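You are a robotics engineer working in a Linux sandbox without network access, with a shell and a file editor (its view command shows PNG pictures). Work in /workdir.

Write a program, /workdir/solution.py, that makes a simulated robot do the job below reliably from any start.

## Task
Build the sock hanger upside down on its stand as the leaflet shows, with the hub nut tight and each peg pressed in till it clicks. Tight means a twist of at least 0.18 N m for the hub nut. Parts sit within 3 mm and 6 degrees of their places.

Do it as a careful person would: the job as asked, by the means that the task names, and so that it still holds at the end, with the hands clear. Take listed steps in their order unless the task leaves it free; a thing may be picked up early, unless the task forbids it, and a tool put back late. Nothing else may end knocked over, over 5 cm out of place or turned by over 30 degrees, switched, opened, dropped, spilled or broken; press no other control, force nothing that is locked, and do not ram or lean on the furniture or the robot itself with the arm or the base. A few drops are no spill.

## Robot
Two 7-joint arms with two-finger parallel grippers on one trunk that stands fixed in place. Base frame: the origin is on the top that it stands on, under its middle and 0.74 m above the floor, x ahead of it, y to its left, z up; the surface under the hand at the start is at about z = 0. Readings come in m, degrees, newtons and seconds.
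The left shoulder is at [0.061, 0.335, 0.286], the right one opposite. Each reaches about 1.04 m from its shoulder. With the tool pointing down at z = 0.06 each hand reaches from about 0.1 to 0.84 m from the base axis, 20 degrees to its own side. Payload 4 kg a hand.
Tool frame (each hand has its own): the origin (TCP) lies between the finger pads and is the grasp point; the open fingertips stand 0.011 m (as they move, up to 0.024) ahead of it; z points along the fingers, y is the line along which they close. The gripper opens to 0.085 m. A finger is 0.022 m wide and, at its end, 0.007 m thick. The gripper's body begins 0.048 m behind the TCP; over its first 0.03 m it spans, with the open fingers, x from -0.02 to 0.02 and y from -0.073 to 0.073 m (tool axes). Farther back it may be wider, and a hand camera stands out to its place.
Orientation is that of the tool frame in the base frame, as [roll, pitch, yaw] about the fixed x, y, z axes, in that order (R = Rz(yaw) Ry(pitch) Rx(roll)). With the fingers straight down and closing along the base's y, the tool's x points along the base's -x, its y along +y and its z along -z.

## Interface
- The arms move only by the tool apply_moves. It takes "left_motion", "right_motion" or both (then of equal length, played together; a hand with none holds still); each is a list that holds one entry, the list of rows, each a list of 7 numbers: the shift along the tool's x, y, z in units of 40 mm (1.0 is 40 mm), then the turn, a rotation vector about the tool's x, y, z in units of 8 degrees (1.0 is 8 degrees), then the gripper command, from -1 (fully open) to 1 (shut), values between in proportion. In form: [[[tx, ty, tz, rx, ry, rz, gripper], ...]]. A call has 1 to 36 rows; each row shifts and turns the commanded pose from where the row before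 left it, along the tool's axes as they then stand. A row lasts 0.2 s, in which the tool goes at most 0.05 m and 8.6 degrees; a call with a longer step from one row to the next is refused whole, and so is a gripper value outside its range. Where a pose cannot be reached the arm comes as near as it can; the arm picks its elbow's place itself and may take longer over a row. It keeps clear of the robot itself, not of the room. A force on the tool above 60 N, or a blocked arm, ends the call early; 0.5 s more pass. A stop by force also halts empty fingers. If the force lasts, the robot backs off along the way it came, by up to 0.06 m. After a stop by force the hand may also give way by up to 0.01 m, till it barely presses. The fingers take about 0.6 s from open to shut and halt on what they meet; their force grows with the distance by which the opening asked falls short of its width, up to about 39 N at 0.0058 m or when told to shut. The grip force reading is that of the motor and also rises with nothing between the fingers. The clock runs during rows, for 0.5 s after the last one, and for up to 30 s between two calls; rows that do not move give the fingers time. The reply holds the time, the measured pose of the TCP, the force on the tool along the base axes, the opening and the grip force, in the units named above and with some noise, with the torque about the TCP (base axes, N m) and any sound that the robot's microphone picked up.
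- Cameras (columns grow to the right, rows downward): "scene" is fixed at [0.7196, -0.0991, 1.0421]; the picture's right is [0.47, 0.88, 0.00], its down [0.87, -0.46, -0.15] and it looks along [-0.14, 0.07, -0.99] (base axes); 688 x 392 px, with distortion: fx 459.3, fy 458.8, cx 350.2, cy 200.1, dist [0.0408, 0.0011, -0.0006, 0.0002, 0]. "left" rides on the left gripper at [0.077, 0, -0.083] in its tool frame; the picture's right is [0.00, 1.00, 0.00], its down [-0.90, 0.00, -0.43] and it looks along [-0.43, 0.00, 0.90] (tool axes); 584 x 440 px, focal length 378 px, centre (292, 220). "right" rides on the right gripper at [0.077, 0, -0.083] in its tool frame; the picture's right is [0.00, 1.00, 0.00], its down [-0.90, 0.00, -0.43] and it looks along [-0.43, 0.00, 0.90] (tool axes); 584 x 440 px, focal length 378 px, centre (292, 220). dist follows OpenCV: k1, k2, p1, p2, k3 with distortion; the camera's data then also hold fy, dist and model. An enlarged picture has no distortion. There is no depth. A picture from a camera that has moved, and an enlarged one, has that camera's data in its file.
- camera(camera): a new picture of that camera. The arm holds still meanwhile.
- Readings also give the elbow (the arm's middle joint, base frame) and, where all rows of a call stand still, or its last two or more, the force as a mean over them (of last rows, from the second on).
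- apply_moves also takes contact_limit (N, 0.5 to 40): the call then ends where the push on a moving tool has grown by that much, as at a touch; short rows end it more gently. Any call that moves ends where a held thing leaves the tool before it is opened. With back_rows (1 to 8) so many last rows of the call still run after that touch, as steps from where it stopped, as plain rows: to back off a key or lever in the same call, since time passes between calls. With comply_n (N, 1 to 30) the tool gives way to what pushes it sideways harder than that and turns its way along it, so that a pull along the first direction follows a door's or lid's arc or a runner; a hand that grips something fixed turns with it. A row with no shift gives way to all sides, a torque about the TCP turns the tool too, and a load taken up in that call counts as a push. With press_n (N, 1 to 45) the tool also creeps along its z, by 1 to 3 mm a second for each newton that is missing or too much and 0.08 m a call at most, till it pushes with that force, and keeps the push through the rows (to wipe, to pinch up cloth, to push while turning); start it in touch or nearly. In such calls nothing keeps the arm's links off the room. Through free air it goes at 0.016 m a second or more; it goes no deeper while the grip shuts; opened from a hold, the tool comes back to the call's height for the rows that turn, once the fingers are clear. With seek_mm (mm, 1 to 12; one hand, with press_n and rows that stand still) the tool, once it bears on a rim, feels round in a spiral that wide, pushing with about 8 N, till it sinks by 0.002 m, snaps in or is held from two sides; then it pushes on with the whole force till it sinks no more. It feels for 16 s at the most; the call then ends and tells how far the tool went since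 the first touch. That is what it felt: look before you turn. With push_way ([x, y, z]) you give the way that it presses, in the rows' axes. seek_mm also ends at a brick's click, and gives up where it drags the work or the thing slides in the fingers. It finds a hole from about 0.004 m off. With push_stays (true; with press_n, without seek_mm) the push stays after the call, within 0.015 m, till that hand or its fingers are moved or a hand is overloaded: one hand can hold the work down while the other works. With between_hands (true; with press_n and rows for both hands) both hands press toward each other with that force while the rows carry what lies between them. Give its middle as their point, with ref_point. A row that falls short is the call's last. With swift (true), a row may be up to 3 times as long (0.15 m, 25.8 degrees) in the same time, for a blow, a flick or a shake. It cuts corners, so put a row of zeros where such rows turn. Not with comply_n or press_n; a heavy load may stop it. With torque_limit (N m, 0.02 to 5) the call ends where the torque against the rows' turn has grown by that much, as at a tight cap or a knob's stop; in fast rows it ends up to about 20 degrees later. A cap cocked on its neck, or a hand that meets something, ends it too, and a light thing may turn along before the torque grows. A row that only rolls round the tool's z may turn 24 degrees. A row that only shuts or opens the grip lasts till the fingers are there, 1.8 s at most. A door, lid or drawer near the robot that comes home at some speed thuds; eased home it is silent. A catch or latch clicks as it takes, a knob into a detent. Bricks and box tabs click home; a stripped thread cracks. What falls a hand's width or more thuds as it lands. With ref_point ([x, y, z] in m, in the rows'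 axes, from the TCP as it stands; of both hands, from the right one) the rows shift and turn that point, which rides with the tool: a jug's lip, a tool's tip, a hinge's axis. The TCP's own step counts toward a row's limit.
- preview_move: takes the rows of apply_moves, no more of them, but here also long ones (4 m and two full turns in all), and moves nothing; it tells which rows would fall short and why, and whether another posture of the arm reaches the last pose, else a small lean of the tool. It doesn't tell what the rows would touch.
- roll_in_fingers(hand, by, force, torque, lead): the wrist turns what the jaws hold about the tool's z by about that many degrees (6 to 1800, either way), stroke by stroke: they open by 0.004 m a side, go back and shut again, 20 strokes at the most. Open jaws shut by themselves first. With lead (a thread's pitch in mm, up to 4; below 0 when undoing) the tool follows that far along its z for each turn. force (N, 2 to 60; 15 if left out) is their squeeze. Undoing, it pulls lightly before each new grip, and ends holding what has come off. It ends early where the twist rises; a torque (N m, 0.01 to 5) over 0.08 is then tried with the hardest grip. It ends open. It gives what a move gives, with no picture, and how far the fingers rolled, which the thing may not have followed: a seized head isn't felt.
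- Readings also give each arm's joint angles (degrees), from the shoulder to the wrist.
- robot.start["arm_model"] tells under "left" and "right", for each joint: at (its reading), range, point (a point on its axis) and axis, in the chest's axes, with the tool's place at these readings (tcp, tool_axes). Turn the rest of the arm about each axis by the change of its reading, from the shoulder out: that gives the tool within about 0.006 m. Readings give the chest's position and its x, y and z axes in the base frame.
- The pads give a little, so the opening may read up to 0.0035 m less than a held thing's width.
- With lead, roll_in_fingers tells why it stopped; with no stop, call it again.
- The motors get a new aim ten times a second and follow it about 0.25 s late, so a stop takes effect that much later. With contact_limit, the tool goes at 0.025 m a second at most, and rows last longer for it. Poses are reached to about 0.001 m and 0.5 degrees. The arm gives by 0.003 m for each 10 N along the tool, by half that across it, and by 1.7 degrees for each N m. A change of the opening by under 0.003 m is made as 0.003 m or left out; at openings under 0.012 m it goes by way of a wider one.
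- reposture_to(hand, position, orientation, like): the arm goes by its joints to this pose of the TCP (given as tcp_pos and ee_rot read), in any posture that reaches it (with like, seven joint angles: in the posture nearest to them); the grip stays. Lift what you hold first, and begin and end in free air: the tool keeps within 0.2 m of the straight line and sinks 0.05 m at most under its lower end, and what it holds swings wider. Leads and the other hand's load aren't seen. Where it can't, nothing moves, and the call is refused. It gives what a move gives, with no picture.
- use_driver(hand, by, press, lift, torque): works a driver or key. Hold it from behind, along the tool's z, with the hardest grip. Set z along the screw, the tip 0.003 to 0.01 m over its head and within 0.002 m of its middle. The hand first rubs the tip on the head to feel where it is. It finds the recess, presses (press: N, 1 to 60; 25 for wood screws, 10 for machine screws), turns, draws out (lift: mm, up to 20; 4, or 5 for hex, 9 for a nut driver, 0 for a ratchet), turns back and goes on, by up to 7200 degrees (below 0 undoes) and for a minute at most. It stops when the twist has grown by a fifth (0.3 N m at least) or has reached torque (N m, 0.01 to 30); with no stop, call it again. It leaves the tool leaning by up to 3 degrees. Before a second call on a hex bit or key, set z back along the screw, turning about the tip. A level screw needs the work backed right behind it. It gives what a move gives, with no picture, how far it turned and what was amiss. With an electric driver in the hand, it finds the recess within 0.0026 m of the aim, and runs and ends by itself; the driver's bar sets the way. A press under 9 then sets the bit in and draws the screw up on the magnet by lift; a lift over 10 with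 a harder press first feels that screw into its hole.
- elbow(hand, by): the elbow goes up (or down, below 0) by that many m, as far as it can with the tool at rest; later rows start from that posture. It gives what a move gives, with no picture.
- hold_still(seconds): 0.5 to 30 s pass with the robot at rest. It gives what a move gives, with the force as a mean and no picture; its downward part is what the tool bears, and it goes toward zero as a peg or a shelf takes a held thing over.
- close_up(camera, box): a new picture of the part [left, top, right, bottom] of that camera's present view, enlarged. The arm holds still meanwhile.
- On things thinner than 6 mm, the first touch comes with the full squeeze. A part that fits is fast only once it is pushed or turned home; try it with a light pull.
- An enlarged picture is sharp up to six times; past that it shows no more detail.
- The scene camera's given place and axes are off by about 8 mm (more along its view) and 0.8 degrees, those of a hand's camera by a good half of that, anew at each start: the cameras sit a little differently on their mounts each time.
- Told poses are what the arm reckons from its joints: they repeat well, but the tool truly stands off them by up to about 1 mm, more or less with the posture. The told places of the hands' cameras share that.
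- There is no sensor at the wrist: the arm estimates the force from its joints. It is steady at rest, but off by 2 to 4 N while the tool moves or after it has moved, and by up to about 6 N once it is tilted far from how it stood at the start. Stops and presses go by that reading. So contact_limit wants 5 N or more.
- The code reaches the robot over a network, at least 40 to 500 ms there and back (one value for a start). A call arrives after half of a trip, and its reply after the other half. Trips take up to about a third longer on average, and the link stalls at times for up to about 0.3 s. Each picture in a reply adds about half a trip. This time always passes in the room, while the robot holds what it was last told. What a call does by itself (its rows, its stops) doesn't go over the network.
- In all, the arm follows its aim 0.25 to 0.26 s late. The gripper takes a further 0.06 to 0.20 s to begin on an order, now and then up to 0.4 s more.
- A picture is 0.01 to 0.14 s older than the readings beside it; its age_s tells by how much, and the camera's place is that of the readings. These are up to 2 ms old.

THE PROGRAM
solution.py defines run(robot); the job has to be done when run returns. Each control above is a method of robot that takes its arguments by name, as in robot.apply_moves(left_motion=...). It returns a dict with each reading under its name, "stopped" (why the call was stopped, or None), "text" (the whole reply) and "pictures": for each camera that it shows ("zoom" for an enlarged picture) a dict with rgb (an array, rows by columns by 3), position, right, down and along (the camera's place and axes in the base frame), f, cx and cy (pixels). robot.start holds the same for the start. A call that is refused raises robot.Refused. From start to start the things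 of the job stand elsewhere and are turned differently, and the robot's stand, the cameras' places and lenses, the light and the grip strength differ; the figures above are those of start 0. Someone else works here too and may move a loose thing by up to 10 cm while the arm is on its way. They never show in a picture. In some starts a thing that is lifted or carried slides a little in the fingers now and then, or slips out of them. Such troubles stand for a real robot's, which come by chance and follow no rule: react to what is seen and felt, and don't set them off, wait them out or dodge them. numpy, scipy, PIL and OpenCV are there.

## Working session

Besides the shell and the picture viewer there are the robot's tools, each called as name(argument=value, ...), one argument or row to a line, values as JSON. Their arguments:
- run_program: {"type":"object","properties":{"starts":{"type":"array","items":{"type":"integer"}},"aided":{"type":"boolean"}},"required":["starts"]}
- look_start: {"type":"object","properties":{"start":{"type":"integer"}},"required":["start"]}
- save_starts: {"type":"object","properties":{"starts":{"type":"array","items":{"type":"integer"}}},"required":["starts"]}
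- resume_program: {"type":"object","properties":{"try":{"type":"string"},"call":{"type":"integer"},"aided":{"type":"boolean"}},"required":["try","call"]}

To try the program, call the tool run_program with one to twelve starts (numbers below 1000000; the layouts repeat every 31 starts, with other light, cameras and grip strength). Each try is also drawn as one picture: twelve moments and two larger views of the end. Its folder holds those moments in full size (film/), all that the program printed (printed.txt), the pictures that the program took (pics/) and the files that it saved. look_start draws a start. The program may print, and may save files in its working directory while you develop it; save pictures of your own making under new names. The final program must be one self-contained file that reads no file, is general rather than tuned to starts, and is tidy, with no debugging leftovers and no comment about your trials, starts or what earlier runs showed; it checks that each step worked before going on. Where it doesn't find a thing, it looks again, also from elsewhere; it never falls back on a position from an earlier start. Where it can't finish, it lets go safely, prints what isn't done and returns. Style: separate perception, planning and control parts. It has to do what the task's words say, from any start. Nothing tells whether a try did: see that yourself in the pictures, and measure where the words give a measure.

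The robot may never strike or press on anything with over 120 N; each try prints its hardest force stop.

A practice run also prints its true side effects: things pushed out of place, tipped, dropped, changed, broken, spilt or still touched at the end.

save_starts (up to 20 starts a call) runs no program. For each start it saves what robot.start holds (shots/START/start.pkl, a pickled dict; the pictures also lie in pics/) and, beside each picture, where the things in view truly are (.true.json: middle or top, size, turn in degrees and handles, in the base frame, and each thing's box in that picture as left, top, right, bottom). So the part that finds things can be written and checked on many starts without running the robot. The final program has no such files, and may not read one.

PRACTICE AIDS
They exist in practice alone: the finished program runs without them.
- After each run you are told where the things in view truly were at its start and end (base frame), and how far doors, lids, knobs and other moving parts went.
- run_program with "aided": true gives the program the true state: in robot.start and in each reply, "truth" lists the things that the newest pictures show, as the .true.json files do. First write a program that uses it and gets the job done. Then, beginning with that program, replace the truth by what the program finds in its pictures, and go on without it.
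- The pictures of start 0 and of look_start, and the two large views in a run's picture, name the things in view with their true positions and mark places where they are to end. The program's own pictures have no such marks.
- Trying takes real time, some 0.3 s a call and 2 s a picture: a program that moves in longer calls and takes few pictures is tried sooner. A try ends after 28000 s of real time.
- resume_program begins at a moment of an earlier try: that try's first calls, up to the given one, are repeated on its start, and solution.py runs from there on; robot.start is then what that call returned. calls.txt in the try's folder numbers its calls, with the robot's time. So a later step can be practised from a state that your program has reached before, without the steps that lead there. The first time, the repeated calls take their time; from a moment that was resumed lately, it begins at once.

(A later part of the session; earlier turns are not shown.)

```bash
cd /workdir; cat src/d_planning.py
```

```text
# =============================================================================
# Planning
# =============================================================================

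STANDOFF = 28 * MM
RELEASE, RECEIVE = 14 * MM, 18 * MM
HIGH = 0.36


@dataclass
class Bench:
    """What is known of the table: where things stand, what lies loose and what is fitted."""

    board: np.ndarray
    leaflet: np.ndarray
    hub: np.ndarray
    loose: list = field(default_factory=list)
    fitted: dict = field(default_factory=dict)

    def ground(self):
        return GROUND.at(self.board)

    def screens(self):
        """What stands up from the table and may hide a part."""
        return [STAND.at(self.board), EASEL.at(self.leaflet)]

    def fixed(self):
        return Solid.union([self.ground(), TRUNK] + self.screens() + self.fitted_solids())

    def obstacles(self, but=None):
        return Solid.union([self.fixed()] + [part.solid() for part in self.loose if part is not but])

    def seat(self, kind, index):
        if kind in PEG_HOLES:
            return peg_seat(self.fitted[ARM, index].pose, kind)
        return seat_on(self.hub, kind, index)

    def hanger_yaw(self):
        """How far the hub is turned from its stand, counterclockwise."""
        return wrap(yaw_of(self.hub[:3, 0]) - yaw_of((self.board @ HUB_ON_BOARD)[:3, 0]), 90)

    def hub_slack(self):
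        """How far the hub can still turn the way that the nut is tightened."""
        return self.hanger_yaw() + HUB_PLAY

    def lacking(self, kind):
        return kind.count - sum(part.kind is kind for part in self.fitted.values())

    def fitted_solids(self, but=()):
        return [part.solid() for part in self.fitted.values() if part.kind not in but and part not in but]

    def move_board(self, change):
        self.board = change @ self.board
        for part in self.loose:
            part.pose = change @ part.pose

    def move_hanger(self, change):
        self.hub = change @ self.hub
        for part in self.fitted.values():
            part.pose = change @ part.pose

    def move_arms(self, places):
        """Takes the fastened arms, by their numbers, to the given places; the rest of the hanger follows."""
        changes = [inverse(self.hub) @ place @ inverse(self.fitted[ARM, index].pose) @ self.hub
                   for index, place in places.items()]
        self.move_hanger(self.hub @ twist(np.mean([untwist(change) for change in changes], axis=0)) @ inverse(self.hub))
        for index, place in places.items():
            change = place @ inverse(self.fitted[ARM, index].pose)
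            for kind in (ARM, *PEG_HOLES):
                if (kind, index) in self.fitted:
                    self.fitted[kind, index].pose = change @ self.fitted[kind, index].pose

    def note(self, view, found):
        """Takes the parts found in a view in place of those that it should have shown."""
        screens = self.screens() + self.fitted_solids()

        def in_full_view(part):
            points = apply(part.level_frame(), np.outer((-0.4, 0, 0.4), (part.kind.footprint[0], 0, 0)))
            return view.shows(points, screens).all() and angle_between(view.eye - points[1], UP) < 45

        kept = [part for part in self.loose if not in_full_view(part)]
        new = [part for part in found if in_full_view(part) or not any(
            old.kind is part.kind and spacing_on_plan(old.pose, part.pose) < 40 * MM for old in kept)]
        self.loose = [part for part in kept + new if self.lacking(part.kind)]


class Reach:
    """Where one arm can bring its tool with the elbow up, and how its last joint then stands."""

    def __init__(self, start, side):
        model, chest = start["arm_model"][side], pose(start["chest position"], np.transpose(start["chest axes"]))
        self.zeros, self.points = np.array(model["at"]), apply(chest, model["point"])
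        self.axes = unit(model["axis"]) @ chest[:3, :3].T
        self.tool_zero = chest @ pose(model["tcp"], np.transpose(model["tool_axes"]))
        self.shoulder = self.points[1]
        links = np.diff([*self.points[[1, 3, 5]], self.tool_zero[:3, 3]], axis=0)
        self.upper, self.fore, self.hand = np.linalg.norm(links, axis=1)
        wrist_axis, roll_axis = self.axes[5:] @ self.tool_zero[:3, :3]
        self.roll_sense = np.sign(roll_axis[2])
        self.roll_zero = self.zeros[6] + self.roll_sense * yaw_of(wrist_axis)

    def tool_at(self, joints):
        """The tool's pose at the given joint angles."""
        moved = SAME
        for point, axis, by in zip(self.points, self.axes, joints - self.zeros):
            moved = moved @ twist([*point, *axis * by]) @ pose(-point)
        return moved @ self.tool_zero

    def joints_at(self, tool):
        """Places of the elbow and the wrist."""
        wrist = tool[:3, 3] - self.hand * tool[:3, 2]
        span, way = np.linalg.norm(wrist - self.shoulder), unit(wrist - self.shoulder)
        along = (span ** 2 + self.upper ** 2 - self.fore ** 2) / (2 * span)
        rise = np.sqrt(max(self.upper ** 2 - along ** 2, 0.0))
        return self.shoulder + along * way + rise * unit(UP - way * way[2]), wrist

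    def strain(self, tool):
        """0 for an easy pose, up to 1 at the limit of the arm or where the wrist would flip over."""
        elbow, wrist = self.joints_at(tool)
        span = np.linalg.norm(wrist - self.shoulder) / (self.upper + self.fore)
        bend = angle_between(wrist - elbow, tool[:3, 2])
        wring = angle_between(np.cross(elbow - self.shoulder, wrist - elbow), np.cross(wrist - elbow, tool[:3, 2]))
        return float(ramp(np.array([span, span, bend, bend, wring]),
                          np.array([0.86, 0.48, 95, 35, 95]), np.array([0.98, 0.37, 115, 12, 125])).max())

    def roll(self, tool):
        elbow, wrist = self.joints_at(tool)
        return wrap(self.roll_zero - self.roll_sense * yaw_of(np.cross(wrist - elbow, tool[:3, 2]) @ tool[:3, :3]))

    def effort(self, tool, roll_now):
        """A cost for going to a pose: its strain, the way to roll and a last joint near its limit."""
        strain, roll = self.strain(tool), self.roll(tool)
        return np.inf if strain >= 1 else 2 * strain + abs(roll - roll_now) / 180 + 1.5 * ramp(abs(roll), 140, 175)

    def extra_roll(self, start, goal, roll_now):
        """A whole turn, if the last joint cannot take the short way round from start to goal; else 0."""
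        rolls = [self.roll(tool) for tool in [start] + glide(start, goal)]
        roll = roll_now + wrap(np.diff(rolls)).sum()
        return -360 * self.roll_sense * round((roll - rolls[-1]) / 360) * (abs(roll) > 168)


def glide(start, goal, extra_roll=0.0, step=48 * MM, most_turn=8.4):
    """Poses, one for each row, on the straight way from start to goal."""
    swing = unit(np.cross(start[:3, 2], goal[:3, 2])) * angle_between(start[:3, 2], goal[:3, 2])
    roll = yaw_of(goal[:3, 0] @ (twist([0, 0, 0, *swing]) @ start)[:3, :3]) + extra_roll
    count = int(np.ceil(max(distance(start, goal) / step, np.hypot(np.linalg.norm(swing), roll) / most_turn, 1)))
    return [pose(start[:3, 3] + share * (goal - start)[:3, 3],
                 (twist([0, 0, 0, *swing * share]) @ start @ turn("z", roll * share))[:3, :3])
            for share in np.arange(1, count + 1) / count]


def at_height(tool, height):
    return shift(z=max(height - tool[2, 3], 0.0)) @ tool


def plan_route(start, goal, body, obstacles, reach, roll_now):
    """Poses from start to goal that keep the body (given in the tool's frame) off the obstacles.

    The way is straight if it can be; else it backs out, crosses at some height and comes in again.
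    """
    def clearance(tool):
        return obstacles.near(tool[:3, 3], 0.4).gap(body.at(tool))

    at_start, at_goal = clearance(start), clearance(goal)

    def shortfall(tool):
        wanted = min(18 * MM, at_start + 0.15 * distance(tool, start), at_goal + 0.15 * distance(tool, goal))
        return max(wanted - 1.5 * MM - clearance(tool), 5 * MM * (reach.strain(tool) >= 1), 0.0)

    options, extra_roll = [], reach.extra_roll(start, goal, roll_now)
    for out, back, height in itertools.product((0, 0.05, 0.11), (0, 0.05, 0.11), (-1, 0, 0.16, 0.2, 0.25, 0.31, HIGH)):
        first, last = start @ shift(z=-out), goal @ shift(z=-back)
        height = height if height < 0 else max(height, first[2, 3], last[2, 3])
        corners = [start, first, at_height(first, height), at_height(last, height), last, goal]
        options.append([leg for leg in zip(corners, corners[1:], (0, 0, extra_roll, 0, 0))
                        if leg[2] or not np.allclose(leg[0], leg[1], atol=1e-5)])
    best, least = [], np.inf
    for legs in sorted(options, key=lambda legs: sum(distance(a, b) + 0.03 for a, b, _ in legs)):
        worst = 0.0
        for tool in (tool for leg in legs for tool in glide(*leg, step=24 * MM)):
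            worst = max(worst, shortfall(tool))
            if worst >= least:
                break
        if worst < least:
            best, least = legs, worst
        if least == 0:
            break
    return [tool for leg in best for tool in glide(*leg) + [leg[1]]] or [goal]


def plan_look(spot, yaws, reach, roll_now, bench, rise=0.12):
    """A tool pose from which the hand camera sees a spot, or None. The first yaws are preferred."""
    obstacles = bench.obstacles()
    screens = Solid.union(bench.screens() + bench.fitted_solids())
    around = spot + np.array([(0, 0, 0)] + [0.025 * heading(yaw) for yaw in range(0, 360, 60)])
    toward_shoulder = unit((reach.shoulder - spot) * [1, 1, 0])
    options = []
    for (rank, yaw), higher, lean in itertools.product(enumerate(yaws), (0, 0.04, 0.08, 0.13), (0, 20)):
        way = unit(-UP - np.tan(np.radians(lean)) * toward_shoulder)
        tool = frame(spot - way * (rise + higher), way, heading(yaw))
        hidden = screens.hides(around, (tool @ CAMERA_ON_TOOL)[:3, 3]).mean()
        options.append((reach.effort(tool, roll_now) + 0.7 * (rank // 2) + 15 * higher + lean / 15 + 4 * hidden, tool))
    return next((tool for cost, tool in sorted(options, key=lambda option: option[0])
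                 if cost < np.inf and obstacles.gap(gripper(FULL_OPENING).at(tool)) > 15 * MM), None)


# ----- Grasps -----

@dataclass
class Grasp:
    tool: np.ndarray
    opening: float
    load: Load
    cost: float


def grip_sites(part):
    """Where the jaws may be laid on a part: a frame (z into it, y across it), the width, a cost."""
    place = part.pose
    if part.kind is NUT:
        site, width = (tool_down((0, 0, 9 * MM), 0), NUT.width) if place[2, 2] > 0 else (shift(z=2 * MM), 58 * MM)
        return [(place @ site @ turn("z", yaw), width, 0.0) for yaw in range(0, 180, 30)]
    length, usual_top, other_top = (0, 2, 1) if part.kind is ARM else (2, 0, 1)
    top = usual_top if abs(place[2, usual_top]) > abs(place[2, other_top]) else other_top
    middle = frame(place[:3, 3], -np.sign(place[2, top]) * place[:3, top], place[:3, length])
    if part.kind is ARM:
        width = ARM.width if top == usual_top else 12 * MM
        return [(middle @ shift(x=x * MM, z=-1 * MM), width, abs(x) / 30) for x in (0, 12, -12, 26, -26, 40, -40, 54, -54)]
    width = part.kind.width if top == usual_top else 15 * MM
    across = [(middle @ shift(x=x * MM), width, abs(x - 7) / 15) for x in (7, 3, 10, -4, -12, -20, -28)]
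    lengthwise = [(middle @ turn("z", 90) @ shift(x=x * MM), 2 * PEG_HALF_LENGTH, 5 + abs(x) / 6) for x in (0, 4, -4, 7, -7)]
    return across + lengthwise + [(middle @ shift(x=27 * MM), 16.5 * MM, 3.0)]


def is_ready(load):
    """Whether a part is held so that it can be fitted."""
    most_shift, most_tilt = load.kind.leeway
    offsets = [load.in_hand @ grip for grip in load.kind.grips]
    return any(np.hypot(*offset[:2, 3]) <= most_shift and abs(offset[2, 3]) <= most_shift + 3 * MM
               and angle_between(offset[:3, 2], UP) <= most_tilt and abs(offset[1, 2]) < 0.12 and offset[0, 0] > 0.8
               for offset in offsets)


def taking_poses(load):
    """Poses, in the holding tool's frame, from which the other hand can take the load ready to be fitted."""
    holder = Solid.union([gripper(load.width), gripper(load.width + RELEASE)])
    taker = Solid.union([gripper(load.kind.width), gripper(load.kind.width + RECEIVE)])
    options = []
    for tool in (load.in_hand @ grip for grip in load.kind.grips):
        if (angle_between(tool[:3, 2], UP) > 50 and all(angle(tool, option) > 1 for option in options)
                and holder.gap(taker.at(tool)) > 0.5 * MM):
            options.append(tool)
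    return options


def detour_cost(load):
    """What a hold costs in further handling."""
    if is_ready(load):
        return 0.0
    if taking_poses(load):
        return 0.0 if load.kind in PEG_HOLES else 6.0
    return 9.0


def plan_grasp(part, obstacles, reach, roll_now, failed=(), judge=detour_cost, most_cost=np.inf):
    """The best grasp of a loose part that leaves the fingers some room, or None.

    The tool may pitch about its closing line, and lean across a narrow part. A peg then rolls
    into line with the pads; an arm does not.
    """
    obstacles = obstacles.near(part.pose[:3, 3], 0.25)
    with_part = Solid.union([obstacles, part.solid()])
    stances = []
    for (site, width, cost), flip, pitch, lean in itertools.product(
            grip_sites(part), (0, 180), (0, 14, -14, 28, -28), (0, 10, -10, 19, -19)):
        if lean and width > ARM.width:
            continue
        tilted = turn("y", pitch) @ shift(z=-fingertip(width))
        stance, as_held = (site @ turn("z", flip) @ turn("x", by) @ tilted for by in (lean, lean * (part.kind is ARM)))
        cost += abs(pitch) / 14 + abs(lean) / 6 + angle_between(stance[:3, 2], -UP) / 30 + reach.effort(stance, roll_now)
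        cost += 3 * sum(distance(stance, tool) < 9 * MM and angle(stance, tool) < 8 for tool in failed)
        stances.append((cost, stance, inverse(as_held) @ part.pose, width))
    best = None
    for cost, stance, in_hand, width in sorted(stances, key=lambda option: option[0]):
        if cost >= most_cost:
            break
        if obstacles.gap(gripper(width + 4 * MM).at(shift(z=4 * MM) @ stance @ shift(z=-1.5 * MM))) < 1.2 * MM:
            continue
        cost += judge(Load(part.kind, shift(z=-4 * MM) @ in_hand, width))
        for depth, slack in itertools.product((4.5, 2.5, 0.5, -1.5), (14, 9, 6, 4)):
            total = cost + (4.5 - depth) ** 2 / 12
            if total + (5 - min(slack / 2, 5)) ** 2 / 2 >= most_cost:
                continue
            tool, opening = stance @ shift(z=depth * MM), width + slack * MM
            jaws = gripper(opening)
            room = min(with_part.gap(jaws.at(shift(z=4 * MM) @ tool)) / MM, 5.0)
            total += (5 - room) ** 2 / 2
            if (room >= 1.2 and total < most_cost and obstacles.gap(gripper(width).at(tool)) > 0.5 * MM
                    and all(with_part.gap(jaws.at(tool @ shift(z=-back * MM))) > 0.5 * MM for back in (0, 15, 35, 60))):
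                best, most_cost = Grasp(tool, opening, Load(part.kind, shift(z=-depth * MM) @ in_hand, width), total), total
    return best


def beyond_board(point, board):
    """How far a point lies outside the board's outline; below 0 inside."""
    return float((np.abs(apply(inverse(board), point))[:2] - SLAB.max(axis=0)[:2]).max())


def plan_drag(part, bench, reach, roll_now):
    """Where to set the shut fingers on a hemmed-in part, and the shift that draws it clear; or None."""
    level, solid = part.level_frame(), part.solid()
    fixed, obstacles = bench.fixed().near(level[:3, 3], 0.35), bench.obstacles(but=part).near(level[:3, 3], 0.35)
    sides = obstacles.some(obstacles.corners[..., 2].max(axis=1) > solid.corners[..., 2].min() + 5 * MM)
    snug = min(fixed.gap(solid.at(shift(z=3 * MM))), 0.0) - 0.5 * MM
    pulls = []
    for yaw, length in itertools.product(range(0, 360, 15), (14, 30, 50, 75)):
        pull = heading(yaw) * length * MM
        outside = beyond_board(level[:3, 3] + pull, bench.board)
        if (outside < max(22 * MM, beyond_board(level[:3, 3], bench.board)) and all(
                fixed.gap(solid.at(pose(pull * share + 3 * MM * UP))) > snug for share in (0.15, 0.3, 0.5, 0.75, 1))):
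            freedom = min(sides.gap(solid.at(pose(pull))), 50 * MM) / MM
            pulls.append((length / 8 - freedom + 25 * ramp(outside, -25 * MM, 10 * MM), pull))
    top = min(solid.corners[..., 2].max(), level[2, 3] + 15 * MM) - level[2, 3]
    touches = []
    for along, yaw, axis, lean in itertools.product((0, 0.2, -0.2), range(0, 360, 30), "xy", range(-45, 46, 15)):
        tool = tool_down(apply(level, (along * part.kind.footprint[0], 0, top)), yaw) @ turn(axis, lean)
        lowest_edge = -np.sign(tool[2, :2].round(3)) * (11 * MM, 7 * MM)
        tool = tool @ shift(*-lowest_edge, -fingertip(0))
        touches.append((reach.effort(tool, roll_now) + abs(lean) / 10 + 4 * abs(along), tool))

    def is_clear(*tools):
        return all(fixed.gap(gripper(0).at(shift(z=4 * MM) @ tool)) > 3 * MM for tool in tools)

    tools = list(itertools.islice((tool for cost, tool in sorted(touches, key=lambda option: option[0])
                                   if cost < np.inf and is_clear(tool, tool @ shift(z=-STANDOFF))), 30))
    return next(((tool, pull) for _, pull in sorted(pulls, key=lambda option: option[0])[:16] for tool in tools
                 if is_clear(*(pose(pull * share) @ tool for share in (1, 0.5, 0.2)))), None)


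def plan_put_aside(load, bench, reach, roll_now, next_reaches):
    """A tool pose that lays the load on a free spot of the board, where one of next_reaches gets it; or None."""
    obstacles = Solid.union([bench.obstacles(), HANGER.at(bench.board @ HUB_ON_BOARD)])
    sides = obstacles.some(obstacles.corners[..., 2].max(axis=1) > bench.board[2, 3] + BOARD_TOP + 4 * MM)
    hold = min((turn("x", over) @ lie @ inverse(load.in_hand) for over in (0, 180) for lie in load.kind.lies),
               key=lambda tool: round(tool[2, 2], 3))
    if angle_between(hold[:3, 2], -UP) > 45:
        # A part that is held end on is set down aslant, so that it comes to lie flat.
        holds = [tool_down((0, 0, 0), 0) @ turn("y", by) @ shift(*-load.in_hand[:3, 3]) for by in (-45, 45)]
        hold = min(holds, key=lambda tool: np.ptp(load.kind.solid.at(tool @ load.in_hand).corners[..., 2])
                   - 0.005 * tool[2, 0])
    solid = load.kind.solid.at(hold @ load.in_hand)
    rise = BOARD_TOP - solid.corners[..., 2].min()
    spots = apply(bench.board, [(x, y, rise) for x in np.arange(-0.3, 0.31, 0.02) for y in np.arange(-0.12, 0.121, 0.02)])
    options = []
    for spot in spots[sides.ranges(spots).min(axis=0) > 18 * MM]:
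        next_strain = min(other.strain(tool_down(spot, 0)) for other in next_reaches)
        for place in (flat_pose(spot, yaw) for yaw in range(0, 360, 45)):
            cost = reach.effort(place @ hold, roll_now) + 2 * next_strain + 20 * (next_strain > 0.9)
            if cost < np.inf:
                cost += 8 * ramp(sides.near(spot, 0.12).gap(solid.at(place)), 50 * MM, 0)
                options.append((cost + 4 * ramp(beyond_board(spot, bench.board), -75 * MM, -25 * MM) ** 2, place @ hold))
    jaws = gripper(min(load.width + RELEASE, FULL_OPENING))
    return next((tool for _, tool in sorted(options, key=lambda option: option[0])
                 if all(sides.gap(jaws.at(tool @ shift(z=-back))) > 6 * MM for back in (0, 0.03, 0.06))), None)


def plan_handover(load, giver, taker, giver_roll, taker_roll, here, bench):
    """The giver's tool pose and the taker's relative to it, low over the board; or None.

    The two tools form a V, each on the side of its own shoulder.
    """
    obstacles = bench.obstacles()
    giving = Solid.union([gripper(load.width + RELEASE), load.kind.solid.at(load.in_hand)])
    taking = gripper(load.kind.width + RECEIVE)
    options = []
    for other in taking_poses(load):
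        vee = frame(load.in_hand[:3, 3], unit(UP + other[:3, 2] + [1e-3, 0, 0]), UP - other[:3, 2])
        for along, height, swing in itertools.product((-0.22, -0.11, 0, 0.11, 0.22), (0.1, 0.15, 0.2, 0.25), (0, 25, -25)):
            place = tool_down(apply(bench.board, (along, 0, height)), yaw_of(taker.shoulder - giver.shoulder) + swing)
            tool = place @ inverse(vee)
            cost = giver.effort(tool, giver_roll) + taker.effort(tool @ other, taker_roll)
            options.append((cost + 8 * height + 4 * spacing_on_plan(place, here) + abs(swing) / 40, tool, other))
    return next(((tool, other) for cost, tool, other in sorted(options, key=lambda option: option[0])
                 if cost < np.inf and all(obstacles.gap(body.at(place @ shift(z=-back))) > 20 * MM for back in (0, 0.07)
                                          for body, place in ((giving, tool), (taking, tool @ other)))), None)
```

```bash
cd /workdir; cat src/e_control.py
```

```text
# =============================================================================
# Control
# =============================================================================

class Mishap(Exception):
    """A step went wrong in a way that another attempt may mend."""


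class Lost(Mishap):
    """The hanger does not show where it was thought to be."""


class UpsideDown(Exception):
    """A peg sinks home without a click: its arm, whose faces look alike, lies the wrong way up."""

    def __init__(self, index):
        super().__init__(f"arm {index + 1} lies upside down")
        self.index = index


class Unfinished(Exception):
    """The job cannot be finished."""


class Link:
    """The robot's controls and its newest readings."""

    def __init__(self, robot):
        self.robot, self.readings, self.sounds = robot, dict(robot.start), ""

    def call(self, control, **arguments):
        try:
            reply = getattr(self.robot, control)(**arguments)
        except self.robot.Refused as refusal:
            raise Mishap(f"{control} was refused: {refusal}") from refusal
        self.readings.update(reply)
        self.sounds += str(reply.get("heard") or "")
        return reply

    def heard_click(self):
        """Whether something has clicked home since this was last asked."""
        sounds, self.sounds = self.sounds, ""
        return "snap" in sounds or "click" in sounds


class Hand:
    """One arm with its gripper and camera. aim is the pose that it was last told to take."""

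    ROW_SHIFT, ROW_TURN, MOST_ROWS = 40 * MM, 8.0, 36
    GIVE = 0.55 * MM  # for each newton
    REST_POSTURE = (0, 12, 0, 82, 0, 86, 0)

    def __init__(self, link, side):
        self.link, self.side = link, side
        self.reach = Reach(link.robot.start, side)
        self.lens = View(link.robot.start["pictures"][side])
        self.correction = SAME
        self.aim, self.opening, self.load = self.tool, self.gap, None

    def reading(self, name):
        return self.link.readings[f"{self.side}_{name}"]

    @property
    def tool(self):
        return pose(self.reading("tcp_pos"), Rotation.from_euler("xyz", self.reading("ee_rot"), degrees=True).as_matrix())

    @property
    def gap(self):
        return min(self.reading("finger_gap"), FULL_OPENING)

    @property
    def joints(self):
        return self.reading("joint angles")

    @property
    def roll(self):
        return self.joints[6]

    def held(self):
        return Part(self.load.kind, self.tool @ self.load.in_hand)

    def body(self):
        """The gripper and its load, in the tool's frame."""
        if self.load:
            return Solid.union([gripper(self.load.width), self.load.kind.solid.at(self.load.in_hand)])
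        return Solid.union([gripper(self.gap), gripper(self.opening)])

    # ----- Pictures -----

    def view(self):
        return View(self.link.call("camera", camera=self.side)["pictures"][self.side], self.correction, self.gap)

    def zoom(self, points, margin=12 * MM):
        """An enlarged picture that holds the points."""
        local = apply(inverse(self.tool @ CAMERA_ON_TOOL @ self.correction), np.reshape(points, (-1, 3)))
        pixels, size = self.lens.pixels(local), np.array(self.lens.tones.shape[1::-1])
        spans = np.ptp(pixels, axis=0) + 2 * margin * self.lens.focal / max(local[:, 2].min(), 0.05)
        half = size / 2 * np.clip((spans / size).max(), 1 / 5, 1)
        middle = np.clip((pixels.min(axis=0) + pixels.max(axis=0)) / 2, half, size - half)
        frame_box = [int(value) for value in (*(middle - half), *(middle + half))]
        picture = self.link.call("close_up", camera=self.side, box=frame_box)["pictures"]["zoom"]
        return View(picture, self.correction, self.gap)

    # ----- Motion -----

    def play(self, poses, **options):
        """Runs the tool through the poses, one row each. Returns why it stopped early, or None."""
        scale = [self.ROW_SHIFT] * 3 + [self.ROW_TURN] * 3
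        rows = [[*(untwist(inverse(before) @ after) / scale).tolist(), float(1 - 2 * self.opening / FULL_OPENING)]
                for before, after in zip([self.aim] + poses, poses)]
        for first in range(0, len(rows), self.MOST_ROWS):
            last = min(first + self.MOST_ROWS, len(rows))
            stopped = self.link.call("apply_moves", **{f"{self.side}_motion": [rows[first:last]]}, **options)["stopped"]
            self.aim = self.tool if stopped else poses[last - 1]
            if self.load and self.gap < 3 * MM:
                raise Mishap(f"the {self.load.kind.name} slipped out of the {self.side} hand")
            if stopped:
                return stopped
        return None

    def is_at(self, goal, most_shift=2.5 * MM, most_turn=1.5):
        return distance(self.tool, goal) < most_shift and angle(self.tool, goal) < most_turn

    def slide(self, goal, exact=False):
        """A short straight move through free air."""
        for _ in range(3 if exact else 2):
            self.play(glide(self.aim, goal) + [goal])
            if self.is_at(goal, 0.6 * MM, 0.8) if exact else self.is_at(goal):
                return
            self.aim = self.tool
        if not self.is_at(goal, 5 * MM, 3):
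            raise Mishap(f"the {self.side} hand was held up")

    def travel(self, goal, obstacles, opening=None):
        """A move on a planned route. An arm with a flipped shoulder or wrist, or one that falls short, unwinds."""
        if opening is not None:
            if abs(opening - self.gap) > 3 * MM and obstacles.gap(gripper(opening).at(self.aim)) < 4 * MM:
                self.slide(self.aim @ shift(z=-50 * MM))
            self.opening = opening
        for attempt in range(4):
            if attempt == 2 or self.joints[1] < -10 or self.joints[5] < 0:
                self.unwind(obstacles)
            self.play(plan_route(self.aim, goal, self.body(), obstacles, self.reach, self.roll))
            if self.is_at(goal):
                return
            self.aim = self.tool
        raise Mishap(f"the {self.side} hand cannot get to its place")

    def unwind(self, obstacles):
        """Rises, eases the wrist's joints toward their usual angles, then takes the usual posture."""
        reach = self.reach
        off_the_stop = -60 * np.sign(self.roll) * reach.roll_sense * (abs(self.roll) > 150)
        top = at_height(self.aim, HIGH) @ turn("z", off_the_stop)
        self.play(plan_route(self.aim, top, self.body(), obstacles, reach, 0.0))
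        for _ in range(16):
            way = np.subtract(self.REST_POSTURE, self.joints) * (0, 0, 0, 0, 1, 1, 1)
            if np.abs(way).max() < 45:
                break
            self.aim = self.tool
            step = inverse(reach.tool_at(self.joints)) @ reach.tool_at(self.joints + way.clip(-25, 25))
            self.play(glide(self.aim, pose(top[:3, 3], (self.aim @ step)[:3, :3])))
        rest = reach.tool_at(self.REST_POSTURE)
        with suppress(Mishap):
            self.link.call("reposture_to", hand=self.side, position=rest[:3, 3].tolist(), like=list(self.REST_POSTURE),
                           orientation=Rotation.from_matrix(rest[:3, :3]).as_euler("xyz", degrees=True).tolist())
        self.aim = self.tool

    def feel(self, goal, near_enough=2 * MM):
        """Goes toward goal until it touches something. Returns how far it stayed short."""
        way = unit(goal[:3, 3] - self.aim[:3, 3])
        for limit in (6, 7):
            stopped = self.play(glide(self.aim, goal) + [goal], contact_limit=limit)
            short = float((goal - self.tool)[:3, 3] @ way)
            if not stopped or short < near_enough:
                break
        return short

    def press(self, force, way):
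        """Pushes along a direction, then eases off. Returns whether something was heard to click home."""
        unloaded = np.array(self.reading("ft_force"))
        self.play([self.aim] * 8, press_n=force, push_way=(way @ self.aim[:3, :3]).tolist())
        for _ in range(3):
            push = float((unloaded - self.reading("ft_force")) @ way)
            if push < 3:
                break
            self.aim = self.tool
            self.play(glide(self.aim, pose(-way * push * self.GIVE) @ self.aim))
        self.aim = self.tool
        return self.link.heard_click()

    def wipe(self, pull, force):
        """Bears down on what it touches and draws it along."""
        rows = [self.aim] * 3 + glide(self.aim, pose(pull) @ self.aim, step=5 * MM)
        self.play(rows, press_n=force, push_way=(-UP @ self.aim[:3, :3]).tolist())
        self.aim = self.tool

    def turn_against(self, degrees, torque):
        """Turns about the tool's axis until the twist has grown by torque. Returns whether it did."""
        return bool(self.play(glide(self.aim, self.aim @ turn("z", degrees), most_turn=2), torque_limit=torque))

    # ----- Fingers -----

    def screw(self, degrees, torque):
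        """Rolls the nut along its thread, stroke by stroke. Returns why it stopped early, or an empty text."""
        reply = self.link.call("roll_in_fingers", hand=self.side, by=degrees, torque=torque,
                               lead=float(np.copysign(THREAD_PITCH_MM, degrees)))
        self.aim, self.opening = self.tool, self.gap
        return reply["stopped"] or ""

    def set_opening(self, opening):
        self.opening = float(np.clip(opening, 0, FULL_OPENING))
        self.play([self.aim])

    def shut_on(self, width):
        """Shuts the jaws. Returns whether something of about that width is between them."""
        self.set_opening(0)
        return abs(self.gap - width) < 3.5 * MM + 0.1 * width

    def release(self):
        self.load = None
        self.set_opening(self.gap + RELEASE)
```

```bash
cd /workdir; sed -n 1,400p src/f_job.py
```

```text
# =============================================================================
# The job
# =============================================================================

PARKING = (0.45, 0.42, 0.33)
UNSEEN = Solid([box(-2000, 2000, -2000, 2000, -50, 275)])
NUT_TORQUE = 0.4
PEG_FORCES = (36, 44)
ARM_PROBES_MM = ((0, 0), (0, 1), (0, -1), (1.2, 0), (-1.2, 0))
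PEG_PROBES_MM = ((0, 0), (-1.5, 0), (1.5, 0), (0, 1.4), (0, -1.4), (3, 0), (-3, 0))
HOVER = {ARM: 30 * MM, NUT: 85 * MM, YELLOW_PEG: 32 * MM, RED_PEG: 32 * MM}
SURE = 0.5
"""The least share of its edges that a part must show to count as found."""


class Job:
    def __init__(self, robot):
        self.link = Link(robot)
        self.hands = [Hand(self.link, side) for side in ("left", "right")]
        self.bench, self.boards = None, {}
        self.failed_grasps, self.setbacks = [], deque(maxlen=7)
        self.next_hands = self.hands
        self.first_arms, self.doubts = [], [0.0] * ARM.count
        self.nut_tight, self.unclicked = False, []

    def build(self):
        self.persist(self.find_the_bench)
        for hand in self.hands:
            self.persist(self.calibrate, hand)
        self.persist(self.clear_the_stand, attempts=14)
        for _ in range(5):
            try:
                return self.assemble()
            except UpsideDown as finding:
                print(f"Undoing the nut: {finding}.")
                self.persist(self.take_nut_off)
                self.persist(self.turn_arm_over, finding.index)
        raise Unfinished("the pegs do not click into one of the arms")

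    def assemble(self):
        """The steps of the leaflet. The arms that may have tumbled over get their pegs first."""
        self.persist(self.turn_hub_to_its_stop)
        for _ in range(5):
            self.fit_all(ARM, range(ARM.count))
            if self.persist(self.check_the_arms):
                break
        if self.bench.lacking(ARM):
            raise Unfinished("the arms do not stay on their pins")
        self.fit_all(NUT, [0])
        self.persist(self.tighten_nut)
        self.persist(self.straighten)
        for kind in PEG_HOLES:
            self.fit_all(kind, sorted(range(kind.count), key=lambda index: -self.doubts[index]))
        self.persist(self.check_the_hanger)

    def persist(self, step, *arguments, attempts=8):
        """Runs a step, and after a mishap runs it again with empty hands."""
        last = None
        for _ in range(attempts):
            try:
                self.empty_hands()
                if isinstance(last, Lost):
                    self.take_stock()
                return step(*arguments)
            except Mishap as mishap:
                last = mishap
                print(f"Trying again: {mishap}.")
        raise Unfinished(str(last))

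    def left_to_do(self):
        counts = {kind: self.bench.lacking(kind) if self.bench else kind.count for kind in KINDS}
        return ([f"fit {count} x {kind.name}" for kind, count in counts.items() if count]
                + ["tighten the hub nut"] * (not self.nut_tight)
                + [f"press {kind.name} {index + 1} in till it clicks" for kind, index in self.unclicked])

    # ----- The two hands -----

    def partner(self, hand):
        return self.hands[hand is self.hands[0]]

    def obstacles(self):
        return self.bench.obstacles() if self.bench else UNSEEN

    def parking_pose(self, hand):
        place = np.multiply(PARKING, (1, np.sign(hand.reach.shoulder[1]), 1))
        return min((tool_down(place, yaw) for yaw in range(0, 360, 10)), key=lambda tool: hand.reach.effort(tool, hand.roll))

    def park(self, hand):
        goal = self.parking_pose(hand)
        if distance(hand.aim, goal) > 0.01:
            other = self.partner(hand)
            hand.travel(goal, Solid.union([self.obstacles(), other.body().at(other.tool)]))

    def hand_for(self, spot):
        """The hand that works most easily over a spot, with the other one out of its way."""
        hand = min(self.hands, key=lambda hand: np.linalg.norm(hand.reach.shoulder - spot) + 0.3 * np.linalg.norm(hand.aim[:3, 3] - spot))
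        self.park(self.partner(hand))
        return hand

    def empty_hands(self):
        for hand in self.hands:
            if hand.load and hand.gap < 3 * MM:
                below = flat_pose([*hand.held().pose[:2, 3], 19 * MM], 0)
                self.bench.loose.append(Part(hand.load.kind, below @ hand.load.kind.lies[0], 0.6))
                hand.release()
        for hand in self.hands:
            if hand.load:
                self.park(self.partner(hand))
                self.put_aside(hand)

    def set_down(self, hand):
        """Lowers a load that is over the board onto whatever is below it and lets go of it there."""
        if hand.load and beyond_board(hand.aim[:3, 3], self.bench.board) < 0:
            hand.feel(shift(z=-hand.aim[2, 3]) @ hand.aim)
            hand.release()
            hand.slide(hand.aim @ shift(z=-STANDOFF))

    def let_go(self):
        """Lays down whatever is held and takes both hands away."""
        self.next_hands = self.hands
        steps = [(self.empty_hands,)] * 2 + list(itertools.product((self.set_down, self.park), self.hands))
        for step, *arguments in steps:
            try:
                step(*arguments)
            except Mishap as mishap:
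                print(f"While letting go: {mishap}.")

    # ----- Finding things -----

    def scene_view(self):
        for hand in self.hands:
            self.park(hand)
        return View(self.link.call("camera", camera="scene")["pictures"]["scene"])

    def find_the_bench(self):
        view = self.scene_view()
        board, score = find_board(view)
        for hand in self.hands:
            if score < SURE:
                hand.travel(tool_down((0.5, 0.4 * hand.reach.shoulder[1], 0.45), 180), UNSEEN)
                view = hand.view()
                board, score = find_board(view)
        if score < SURE:
            raise Mishap("the work board was not found")
        leaflet, _ = find_leaflet(view, board)
        level = flat_pose([*board[:2, 3], 0], yaw_of(board[:3, 0]))
        self.bench = Bench(level, level @ inverse(board) @ leaflet, level @ HUB_ON_BOARD)
        self.note_scene(view, board)
        self.first_arms = [part.pose for part in self.bench.loose
                           if part.kind is ARM and beyond_board(part.pose[:3, 3], level) < 0]

    def note_scene(self, view, board_as_seen):
        view.pose = self.bench.board @ inverse(board_as_seen) @ view.pose
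        self.note(view)

    def note(self, view):
        bench = self.bench
        bench.note(view, find_parts(view, bench.board, [EASEL.at(bench.leaflet)], bench.fitted.values()))

    def calibrate(self, hand):
        """Looks at the stand from four sides, to learn where it is and how the hand's camera sits."""
        bench = self.bench
        self.park(self.partner(hand))
        over = bench.hub[:3, 3] + 0.125 * UP
        middle = min(range(0, 360, 10), key=lambda yaw: abs(hand.reach.roll(tool_down(over, yaw))))
        tools = sorted((tool_down(over, middle + side) for side in (-90, 0, 90)),
                       key=lambda tool: abs(hand.reach.roll(tool) - 90 * np.sign(hand.roll)))
        way = unit(-UP + 0.5 * unit((over - hand.reach.shoulder) * [1, 1, 0]))
        views = []
        for tool in tools + [frame(bench.hub[:3, 3] - 0.135 * way, way, tools[-1][:3, 0])]:
            hand.travel(tool, bench.obstacles(), FULL_OPENING)
            views.append(hand.view())
        correction, board, hub, score = calibrate(views, bench.board)
        if score < SURE:
            raise Mishap(f"the {hand.side} camera did not find the stand")
        change = board @ inverse(bench.board)
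        bench.move_board(change)
        bench.leaflet, bench.hub = change @ bench.leaflet, hub
        hand.correction, self.boards[hand] = correction, board

    def take_stock(self):
        """Finds the board and the hanger again, in case they have been pushed."""
        bench = self.bench
        hand, view = self.view_of_hanger(0.2)
        rough = search_pose(view, BOARD, self.boards[hand], 30 * MM, 2 * MM, (0, -2, 2), bench.fitted_solids())
        board, score = fit_pose([view], BOARD, rough, (2, 2, 0.5, 0, 0, 1), NEAR, bench.fitted_solids())
        if score > SURE:
            change = board @ inverse(self.boards[hand])
            bench.move_board(change)
            self.boards = {who: change @ place for who, place in self.boards.items()}
        quarters = wrap(yaw_of(bench.hub[:3, 0]) - yaw_of((bench.board @ HUB_ON_BOARD)[:3, 0])) - bench.hanger_yaw()
        shape, but = (CROSS, [ARM]) if (NUT, 0) in bench.fitted else (HUB, [])
        hub = search_pose(view, shape, bench.board @ HUB_ON_BOARD @ turn("z", quarters), 4 * MM, 1 * MM,
                          range(-6, 7), bench.fitted_solids(but))
        bench.move_hanger(hub @ inverse(bench.hub))

    def look_at(self, hand, spot, yaws=range(0, 360, 45), rise=0.12):
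        bench = self.bench
        tool = plan_look(spot, yaws, hand.reach, hand.roll, bench, rise)
        if tool is None:
            raise Mishap(f"the {hand.side} hand finds no place to look from")
        hand.travel(tool, bench.obstacles(), FULL_OPENING)
        view = hand.view()
        board, score = fit_pose([view], BOARD, self.boards[hand], (1, 1, 0.5, 0, 0, 0.2), FINE, bench.fitted_solids())
        bench.board = board if score > SURE else self.boards[hand]
        self.note(view)
        return view

    def search(self, kind):
        """Looks for a missing part with the scene camera, then close by with the hands' cameras."""
        bench = self.bench
        view = self.scene_view()
        self.note_scene(view, fit_pose([view], BOARD, bench.board, (15, 15, 12, 0.7, 0.7, 1), (20, 14, 10, 7, 5, 4, 3))[0])
        for x, y in [(0, 0), (0, -0.1), (0.1, 0), (0, 0.1), (-0.1, 0)] + list(itertools.product((-0.4, -0.24, 0.24, 0.4), (-0.1, 0.12))):
            if self.candidates(kind):
                return
            spot = apply(bench.board, (x, y, BOARD_TOP))
            hand = self.hand_for(spot)
            if plan_look(spot, range(0, 360, 45), hand.reach, hand.roll, bench, 0.2) is not None:
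                self.look_at(hand, spot, rise=0.2)
        if not self.candidates(kind):
            self.setbacks.clear()
            raise Mishap(f"no loose {kind.name} was found")

    def setbacks_at(self, part, hand=None):
        return sum(kind is part.kind and spacing_on_plan(place, part.pose) < 25 * MM and hand in (None, who)
                   for kind, place, who in self.setbacks)

    def candidates(self, kind):
        return [part for part in self.bench.loose if part.kind is kind and self.setbacks_at(part) < 2 + 4 * (part.score > 0.7)]

    def choose(self, parts, wanted_hands):
        """The easiest of the parts to go for, and the hand to do it."""
        def cost(hand, part):
            spot = part.pose[:3, 3]
            way = unit(-UP + 0.4 * unit((spot - hand.reach.shoulder) * [1, 1, 0]))
            upright, leaning = (hand.reach.strain(frame(spot, z, (1, 0, 0))) for z in (-UP, way))
            return (3 * upright + 30 * (min(upright, leaning) > 0.95) + 4 * (hand not in wanted_hands) - 10 * part.score
                    + 2 * self.setbacks_at(part, hand) + 2 * np.linalg.norm(hand.reach.shoulder - spot))

        hand, part = min(itertools.product(self.hands, parts), key=lambda pair: cost(*pair))
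        self.park(self.partner(hand))
        return hand, part

    def inspect(self, hand, part):
        """Finds a part again from close by, and with it what lies round it."""
        bench, kind = self.bench, part.kind
        self.setbacks.append((kind, part.pose, hand))
        for _ in range(3):
            level = part.level_frame()
            yaws = range(0, 360, 45) if kind is NUT else [yaw_of(level[:3, 0]) + by for by in (0, 180, 90, 270, 45, 225, 135, 315)]
            view = self.look_at(hand, level[:3, 3], yaws)
            near = sorted((other for other in bench.loose if other.kind is kind and other is not part),
                          key=lambda other: spacing_on_plan(other.pose, level))
            if not near or not 45 * MM < spacing_on_plan(near[0].pose, level) < 0.14 or part in bench.loose:
                break
            part = near[0]
        close = [other for other in bench.loose if spacing_on_plan(other.pose, level) < (other.kind.footprint[0] + kind.footprint[0]) / 2 + 20 * MM]
        views = [view, hand.zoom(apply(level, box(-50, 50, -50, 50, 0, 0)), kind.footprint[0] / 5)]
        bench.loose = [other for other in bench.loose if other not in close]
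        found = self.settle(views, close)
        if not any(other.kind is kind for other in found) and spacing_on_plan(level, bench.hub) < 0.18:
            found = self.settle(views, [other for other in find_parts(view, bench.board, [], bench.fitted.values(), 0.092)
                                        if other.kind is kind and spacing_on_plan(other.pose, bench.hub) < 0.14])
        found = [other for other in found if other.kind is kind]
        if not found:
            raise Mishap(f"the {kind.name} is not where it was seen")
        return min(found, key=lambda other: spacing_on_plan(other.pose, level))

    def settle(self, views, rough_parts):
        """Locates rough parts exactly and enters those that prove real. Returns them."""
        bench, found = self.bench, []
        screens = [STAND.at(bench.board)] + bench.fitted_solids()
        for part in sorted((locate(views, rough, bench.fixed(), screens) for rough in rough_parts), key=lambda part: -part.score):
            others = [BOARD.solid.at(bench.board)] + bench.fitted_solids() + [other.solid() for other in found]
            if part.score > SURE and all(other.gap(part.solid()) > -5 * MM for other in others):
                found.append(part)
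        bench.loose += found
        return found

    # ----- Handling -----

    def pick(self, hand, part, judge=detour_cost):
        """Grasps a located part and lifts it. One that is hemmed in is drawn clear instead."""
        bench = self.bench
        obstacles = bench.obstacles(but=part)
        grasp = plan_grasp(part, obstacles, hand.reach, hand.roll, self.failed_grasps, judge, most_cost=19)
        if grasp is None or (grasp.cost - judge(grasp.load) > 10 and self.setbacks_at(part) < 3):
            drag = plan_drag(part, bench, hand.reach, hand.roll)
            if drag:
                self.drag(hand, *drag)
                raise Mishap(f"the {part.kind.name} had to be drawn clear first")
        if grasp is None:
            raise Mishap(f"the {hand.side} hand finds no grasp on the {part.kind.name}")
        tool = self.approach(hand, part, grasp.tool, grasp.opening)
        self.failed_grasps.append(tool)
        short = hand.feel(tool)
        if short > 3.5 * MM or not hand.shut_on(grasp.load.width):
            hand.set_opening(grasp.opening)
            hand.slide(tool @ shift(z=-STANDOFF))
            raise Mishap(f"the fingers missed the {part.kind.name}")
        self.failed_grasps.pop()
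        bench.loose.remove(part)
        hand.load = Load(part.kind, shift(z=short) @ grasp.load.in_hand, grasp.load.width)
        hand.slide(hand.aim @ shift(z=-STANDOFF))

    def approach(self, hand, part, tool, opening):
        """Stops short of a tool pose on a part and looks once more. Returns that pose, corrected."""
        hand.travel(tool @ shift(z=-STANDOFF), self.obstacles(), opening)
        view = hand.zoom(part.solid().corners)
        seen, score = fit_pose([view], part.kind.shape, part.pose, (2, 2, 0.3, 0, 0, 2 * (part.kind is not NUT)), FINE,
                               [STAND.at(self.bench.board)] + self.bench.fitted_solids(), SAME)
        if score < 0.42 or distance(seen, part.pose) > 4 * MM:
            raise Mishap(f"the {part.kind.name} has moved")
        tool, part.pose = seen @ inverse(part.pose) @ tool, seen
        hand.slide(tool @ shift(z=-0.6 * STANDOFF), exact=True)
        return tool

    def drag(self, hand, tool, pull):
        hand.travel(tool @ shift(z=-STANDOFF), self.obstacles(), 0.0)
        hand.slide(shift(z=5 * MM) @ tool, exact=True)
        if hand.feel(shift(z=-4 * MM) @ tool, 7 * MM) < 8 * MM:
            hand.wipe(pull, 7)
        hand.slide(hand.aim @ shift(z=-STANDOFF))

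    def put_aside(self, hand):
        """Lays the load on a free spot, from where it can be grasped anew."""
        bench = self.bench
        tool = plan_put_aside(hand.load, bench, hand.reach, hand.roll, [other.reach for other in self.next_hands])
        if tool is None:
            raise Mishap(f"there is no room to lay down the {hand.load.kind.name}")
        hand.travel(shift(z=STANDOFF) @ tool, bench.obstacles())
        hand.feel(shift(z=-12 * MM) @ tool, 16 * MM)
        bench.loose.append(hand.held())
        hand.release()
        hand.slide(hand.aim @ shift(z=-STANDOFF))

    def check_load(self, hand, view):
        load, score = fit_load(view, hand.tool, hand.load)
        if score < 0.45:
            raise Mishap(f"the {load.kind.name} does not sit in the {hand.side} hand as it should")
        hand.load = load

    def hand_over(self, giver, taker):
        bench = self.bench
        plan = plan_handover(giver.load, giver.reach, taker.reach, giver.roll, taker.roll, giver.aim, bench)
        if plan is None:
            raise Mishap(f"the {giver.load.kind.name} needs another grip")
        tool, planned = plan
        giver.travel(tool, bench.obstacles())
        self.check_load(giver, giver.zoom(giver.held().solid().corners))
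        kind, options = giver.load.kind, taking_poses(giver.load)
        if not options or angle(min(options, key=lambda option: angle(option, planned)), planned) > 35:
            raise Mishap(f"the {kind.name} has slid too far to be passed over")
        grip = giver.tool @ min(options, key=lambda option: angle(option, planned))
        taker.travel(grip @ shift(z=-40 * MM), Solid.union([bench.obstacles(), giver.body().at(giver.tool)]), kind.width + RECEIVE)
        in_hand, short = inverse(grip) @ giver.held().pose, taker.feel(grip)
        if short > 4 * MM or not taker.shut_on(kind.width):
            taker.set_opening(kind.width + RECEIVE)
            taker.slide(grip @ shift(z=-60 * MM))
            raise Mishap(f"the {taker.side} hand missed the {kind.name}")
        taker.load = Load(kind, shift(z=short) @ in_hand, kind.width)
        giver.release()
        giver.slide(giver.aim @ shift(z=-60 * MM))
        self.park(giver)

    def fetch(self, kind, index):
        """Returns a hand that holds a part of that kind, ready for its seat."""
        seat = self.bench.seat(kind, index)
        strains = {hand: hand.reach.strain(shift(z=HOVER[kind]) @ seat @ kind.grips[0]) for hand in self.hands}
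        fitters = [hand for hand in self.hands if strains[hand] <= max(0.8, min(strains.values()))]
        self.next_hands = [self.partner(hand) for hand in fitters] if kind in PEG_HOLES else fitters
        if not self.candidates(kind):
            self.search(kind)
        hand, part = self.choose(self.candidates(kind), self.next_hands)
        part = self.inspect(hand, part)
        if kind is ARM:
            stray = min((spacing_on_plan(part.pose, place) for place in self.first_arms), default=0.0)
            self.doubts[index] = max(self.doubts[index], stray * (stray > 25 * MM))
        self.pick(hand, part, detour_cost if hand in self.next_hands else lambda load: 0.0)
        if is_ready(hand.load) and hand in fitters:
            return hand
        if self.partner(hand) not in fitters:
            raise Mishap(f"the {kind.name} needs another grip")
        self.hand_over(hand, self.partner(hand))
        return self.partner(hand)

    def clear_the_stand(self):
        """Moves aside the pegs and the nut if the finished arms would hem them in."""
        bench, passed = self.bench, []
        self.next_hands = self.hands

        def hemmed_in(part, most_cost):
            obstacles = Solid.union([bench.fixed(), HANGER.at(bench.board @ HUB_ON_BOARD)])
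            return not any(plan_grasp(part, obstacles, hand.reach, 0.0, most_cost=most_cost) for hand in self.hands)

        while True:
            doubtful = [part for kind in (NUT, *PEG_HOLES) for part in self.candidates(kind)
```

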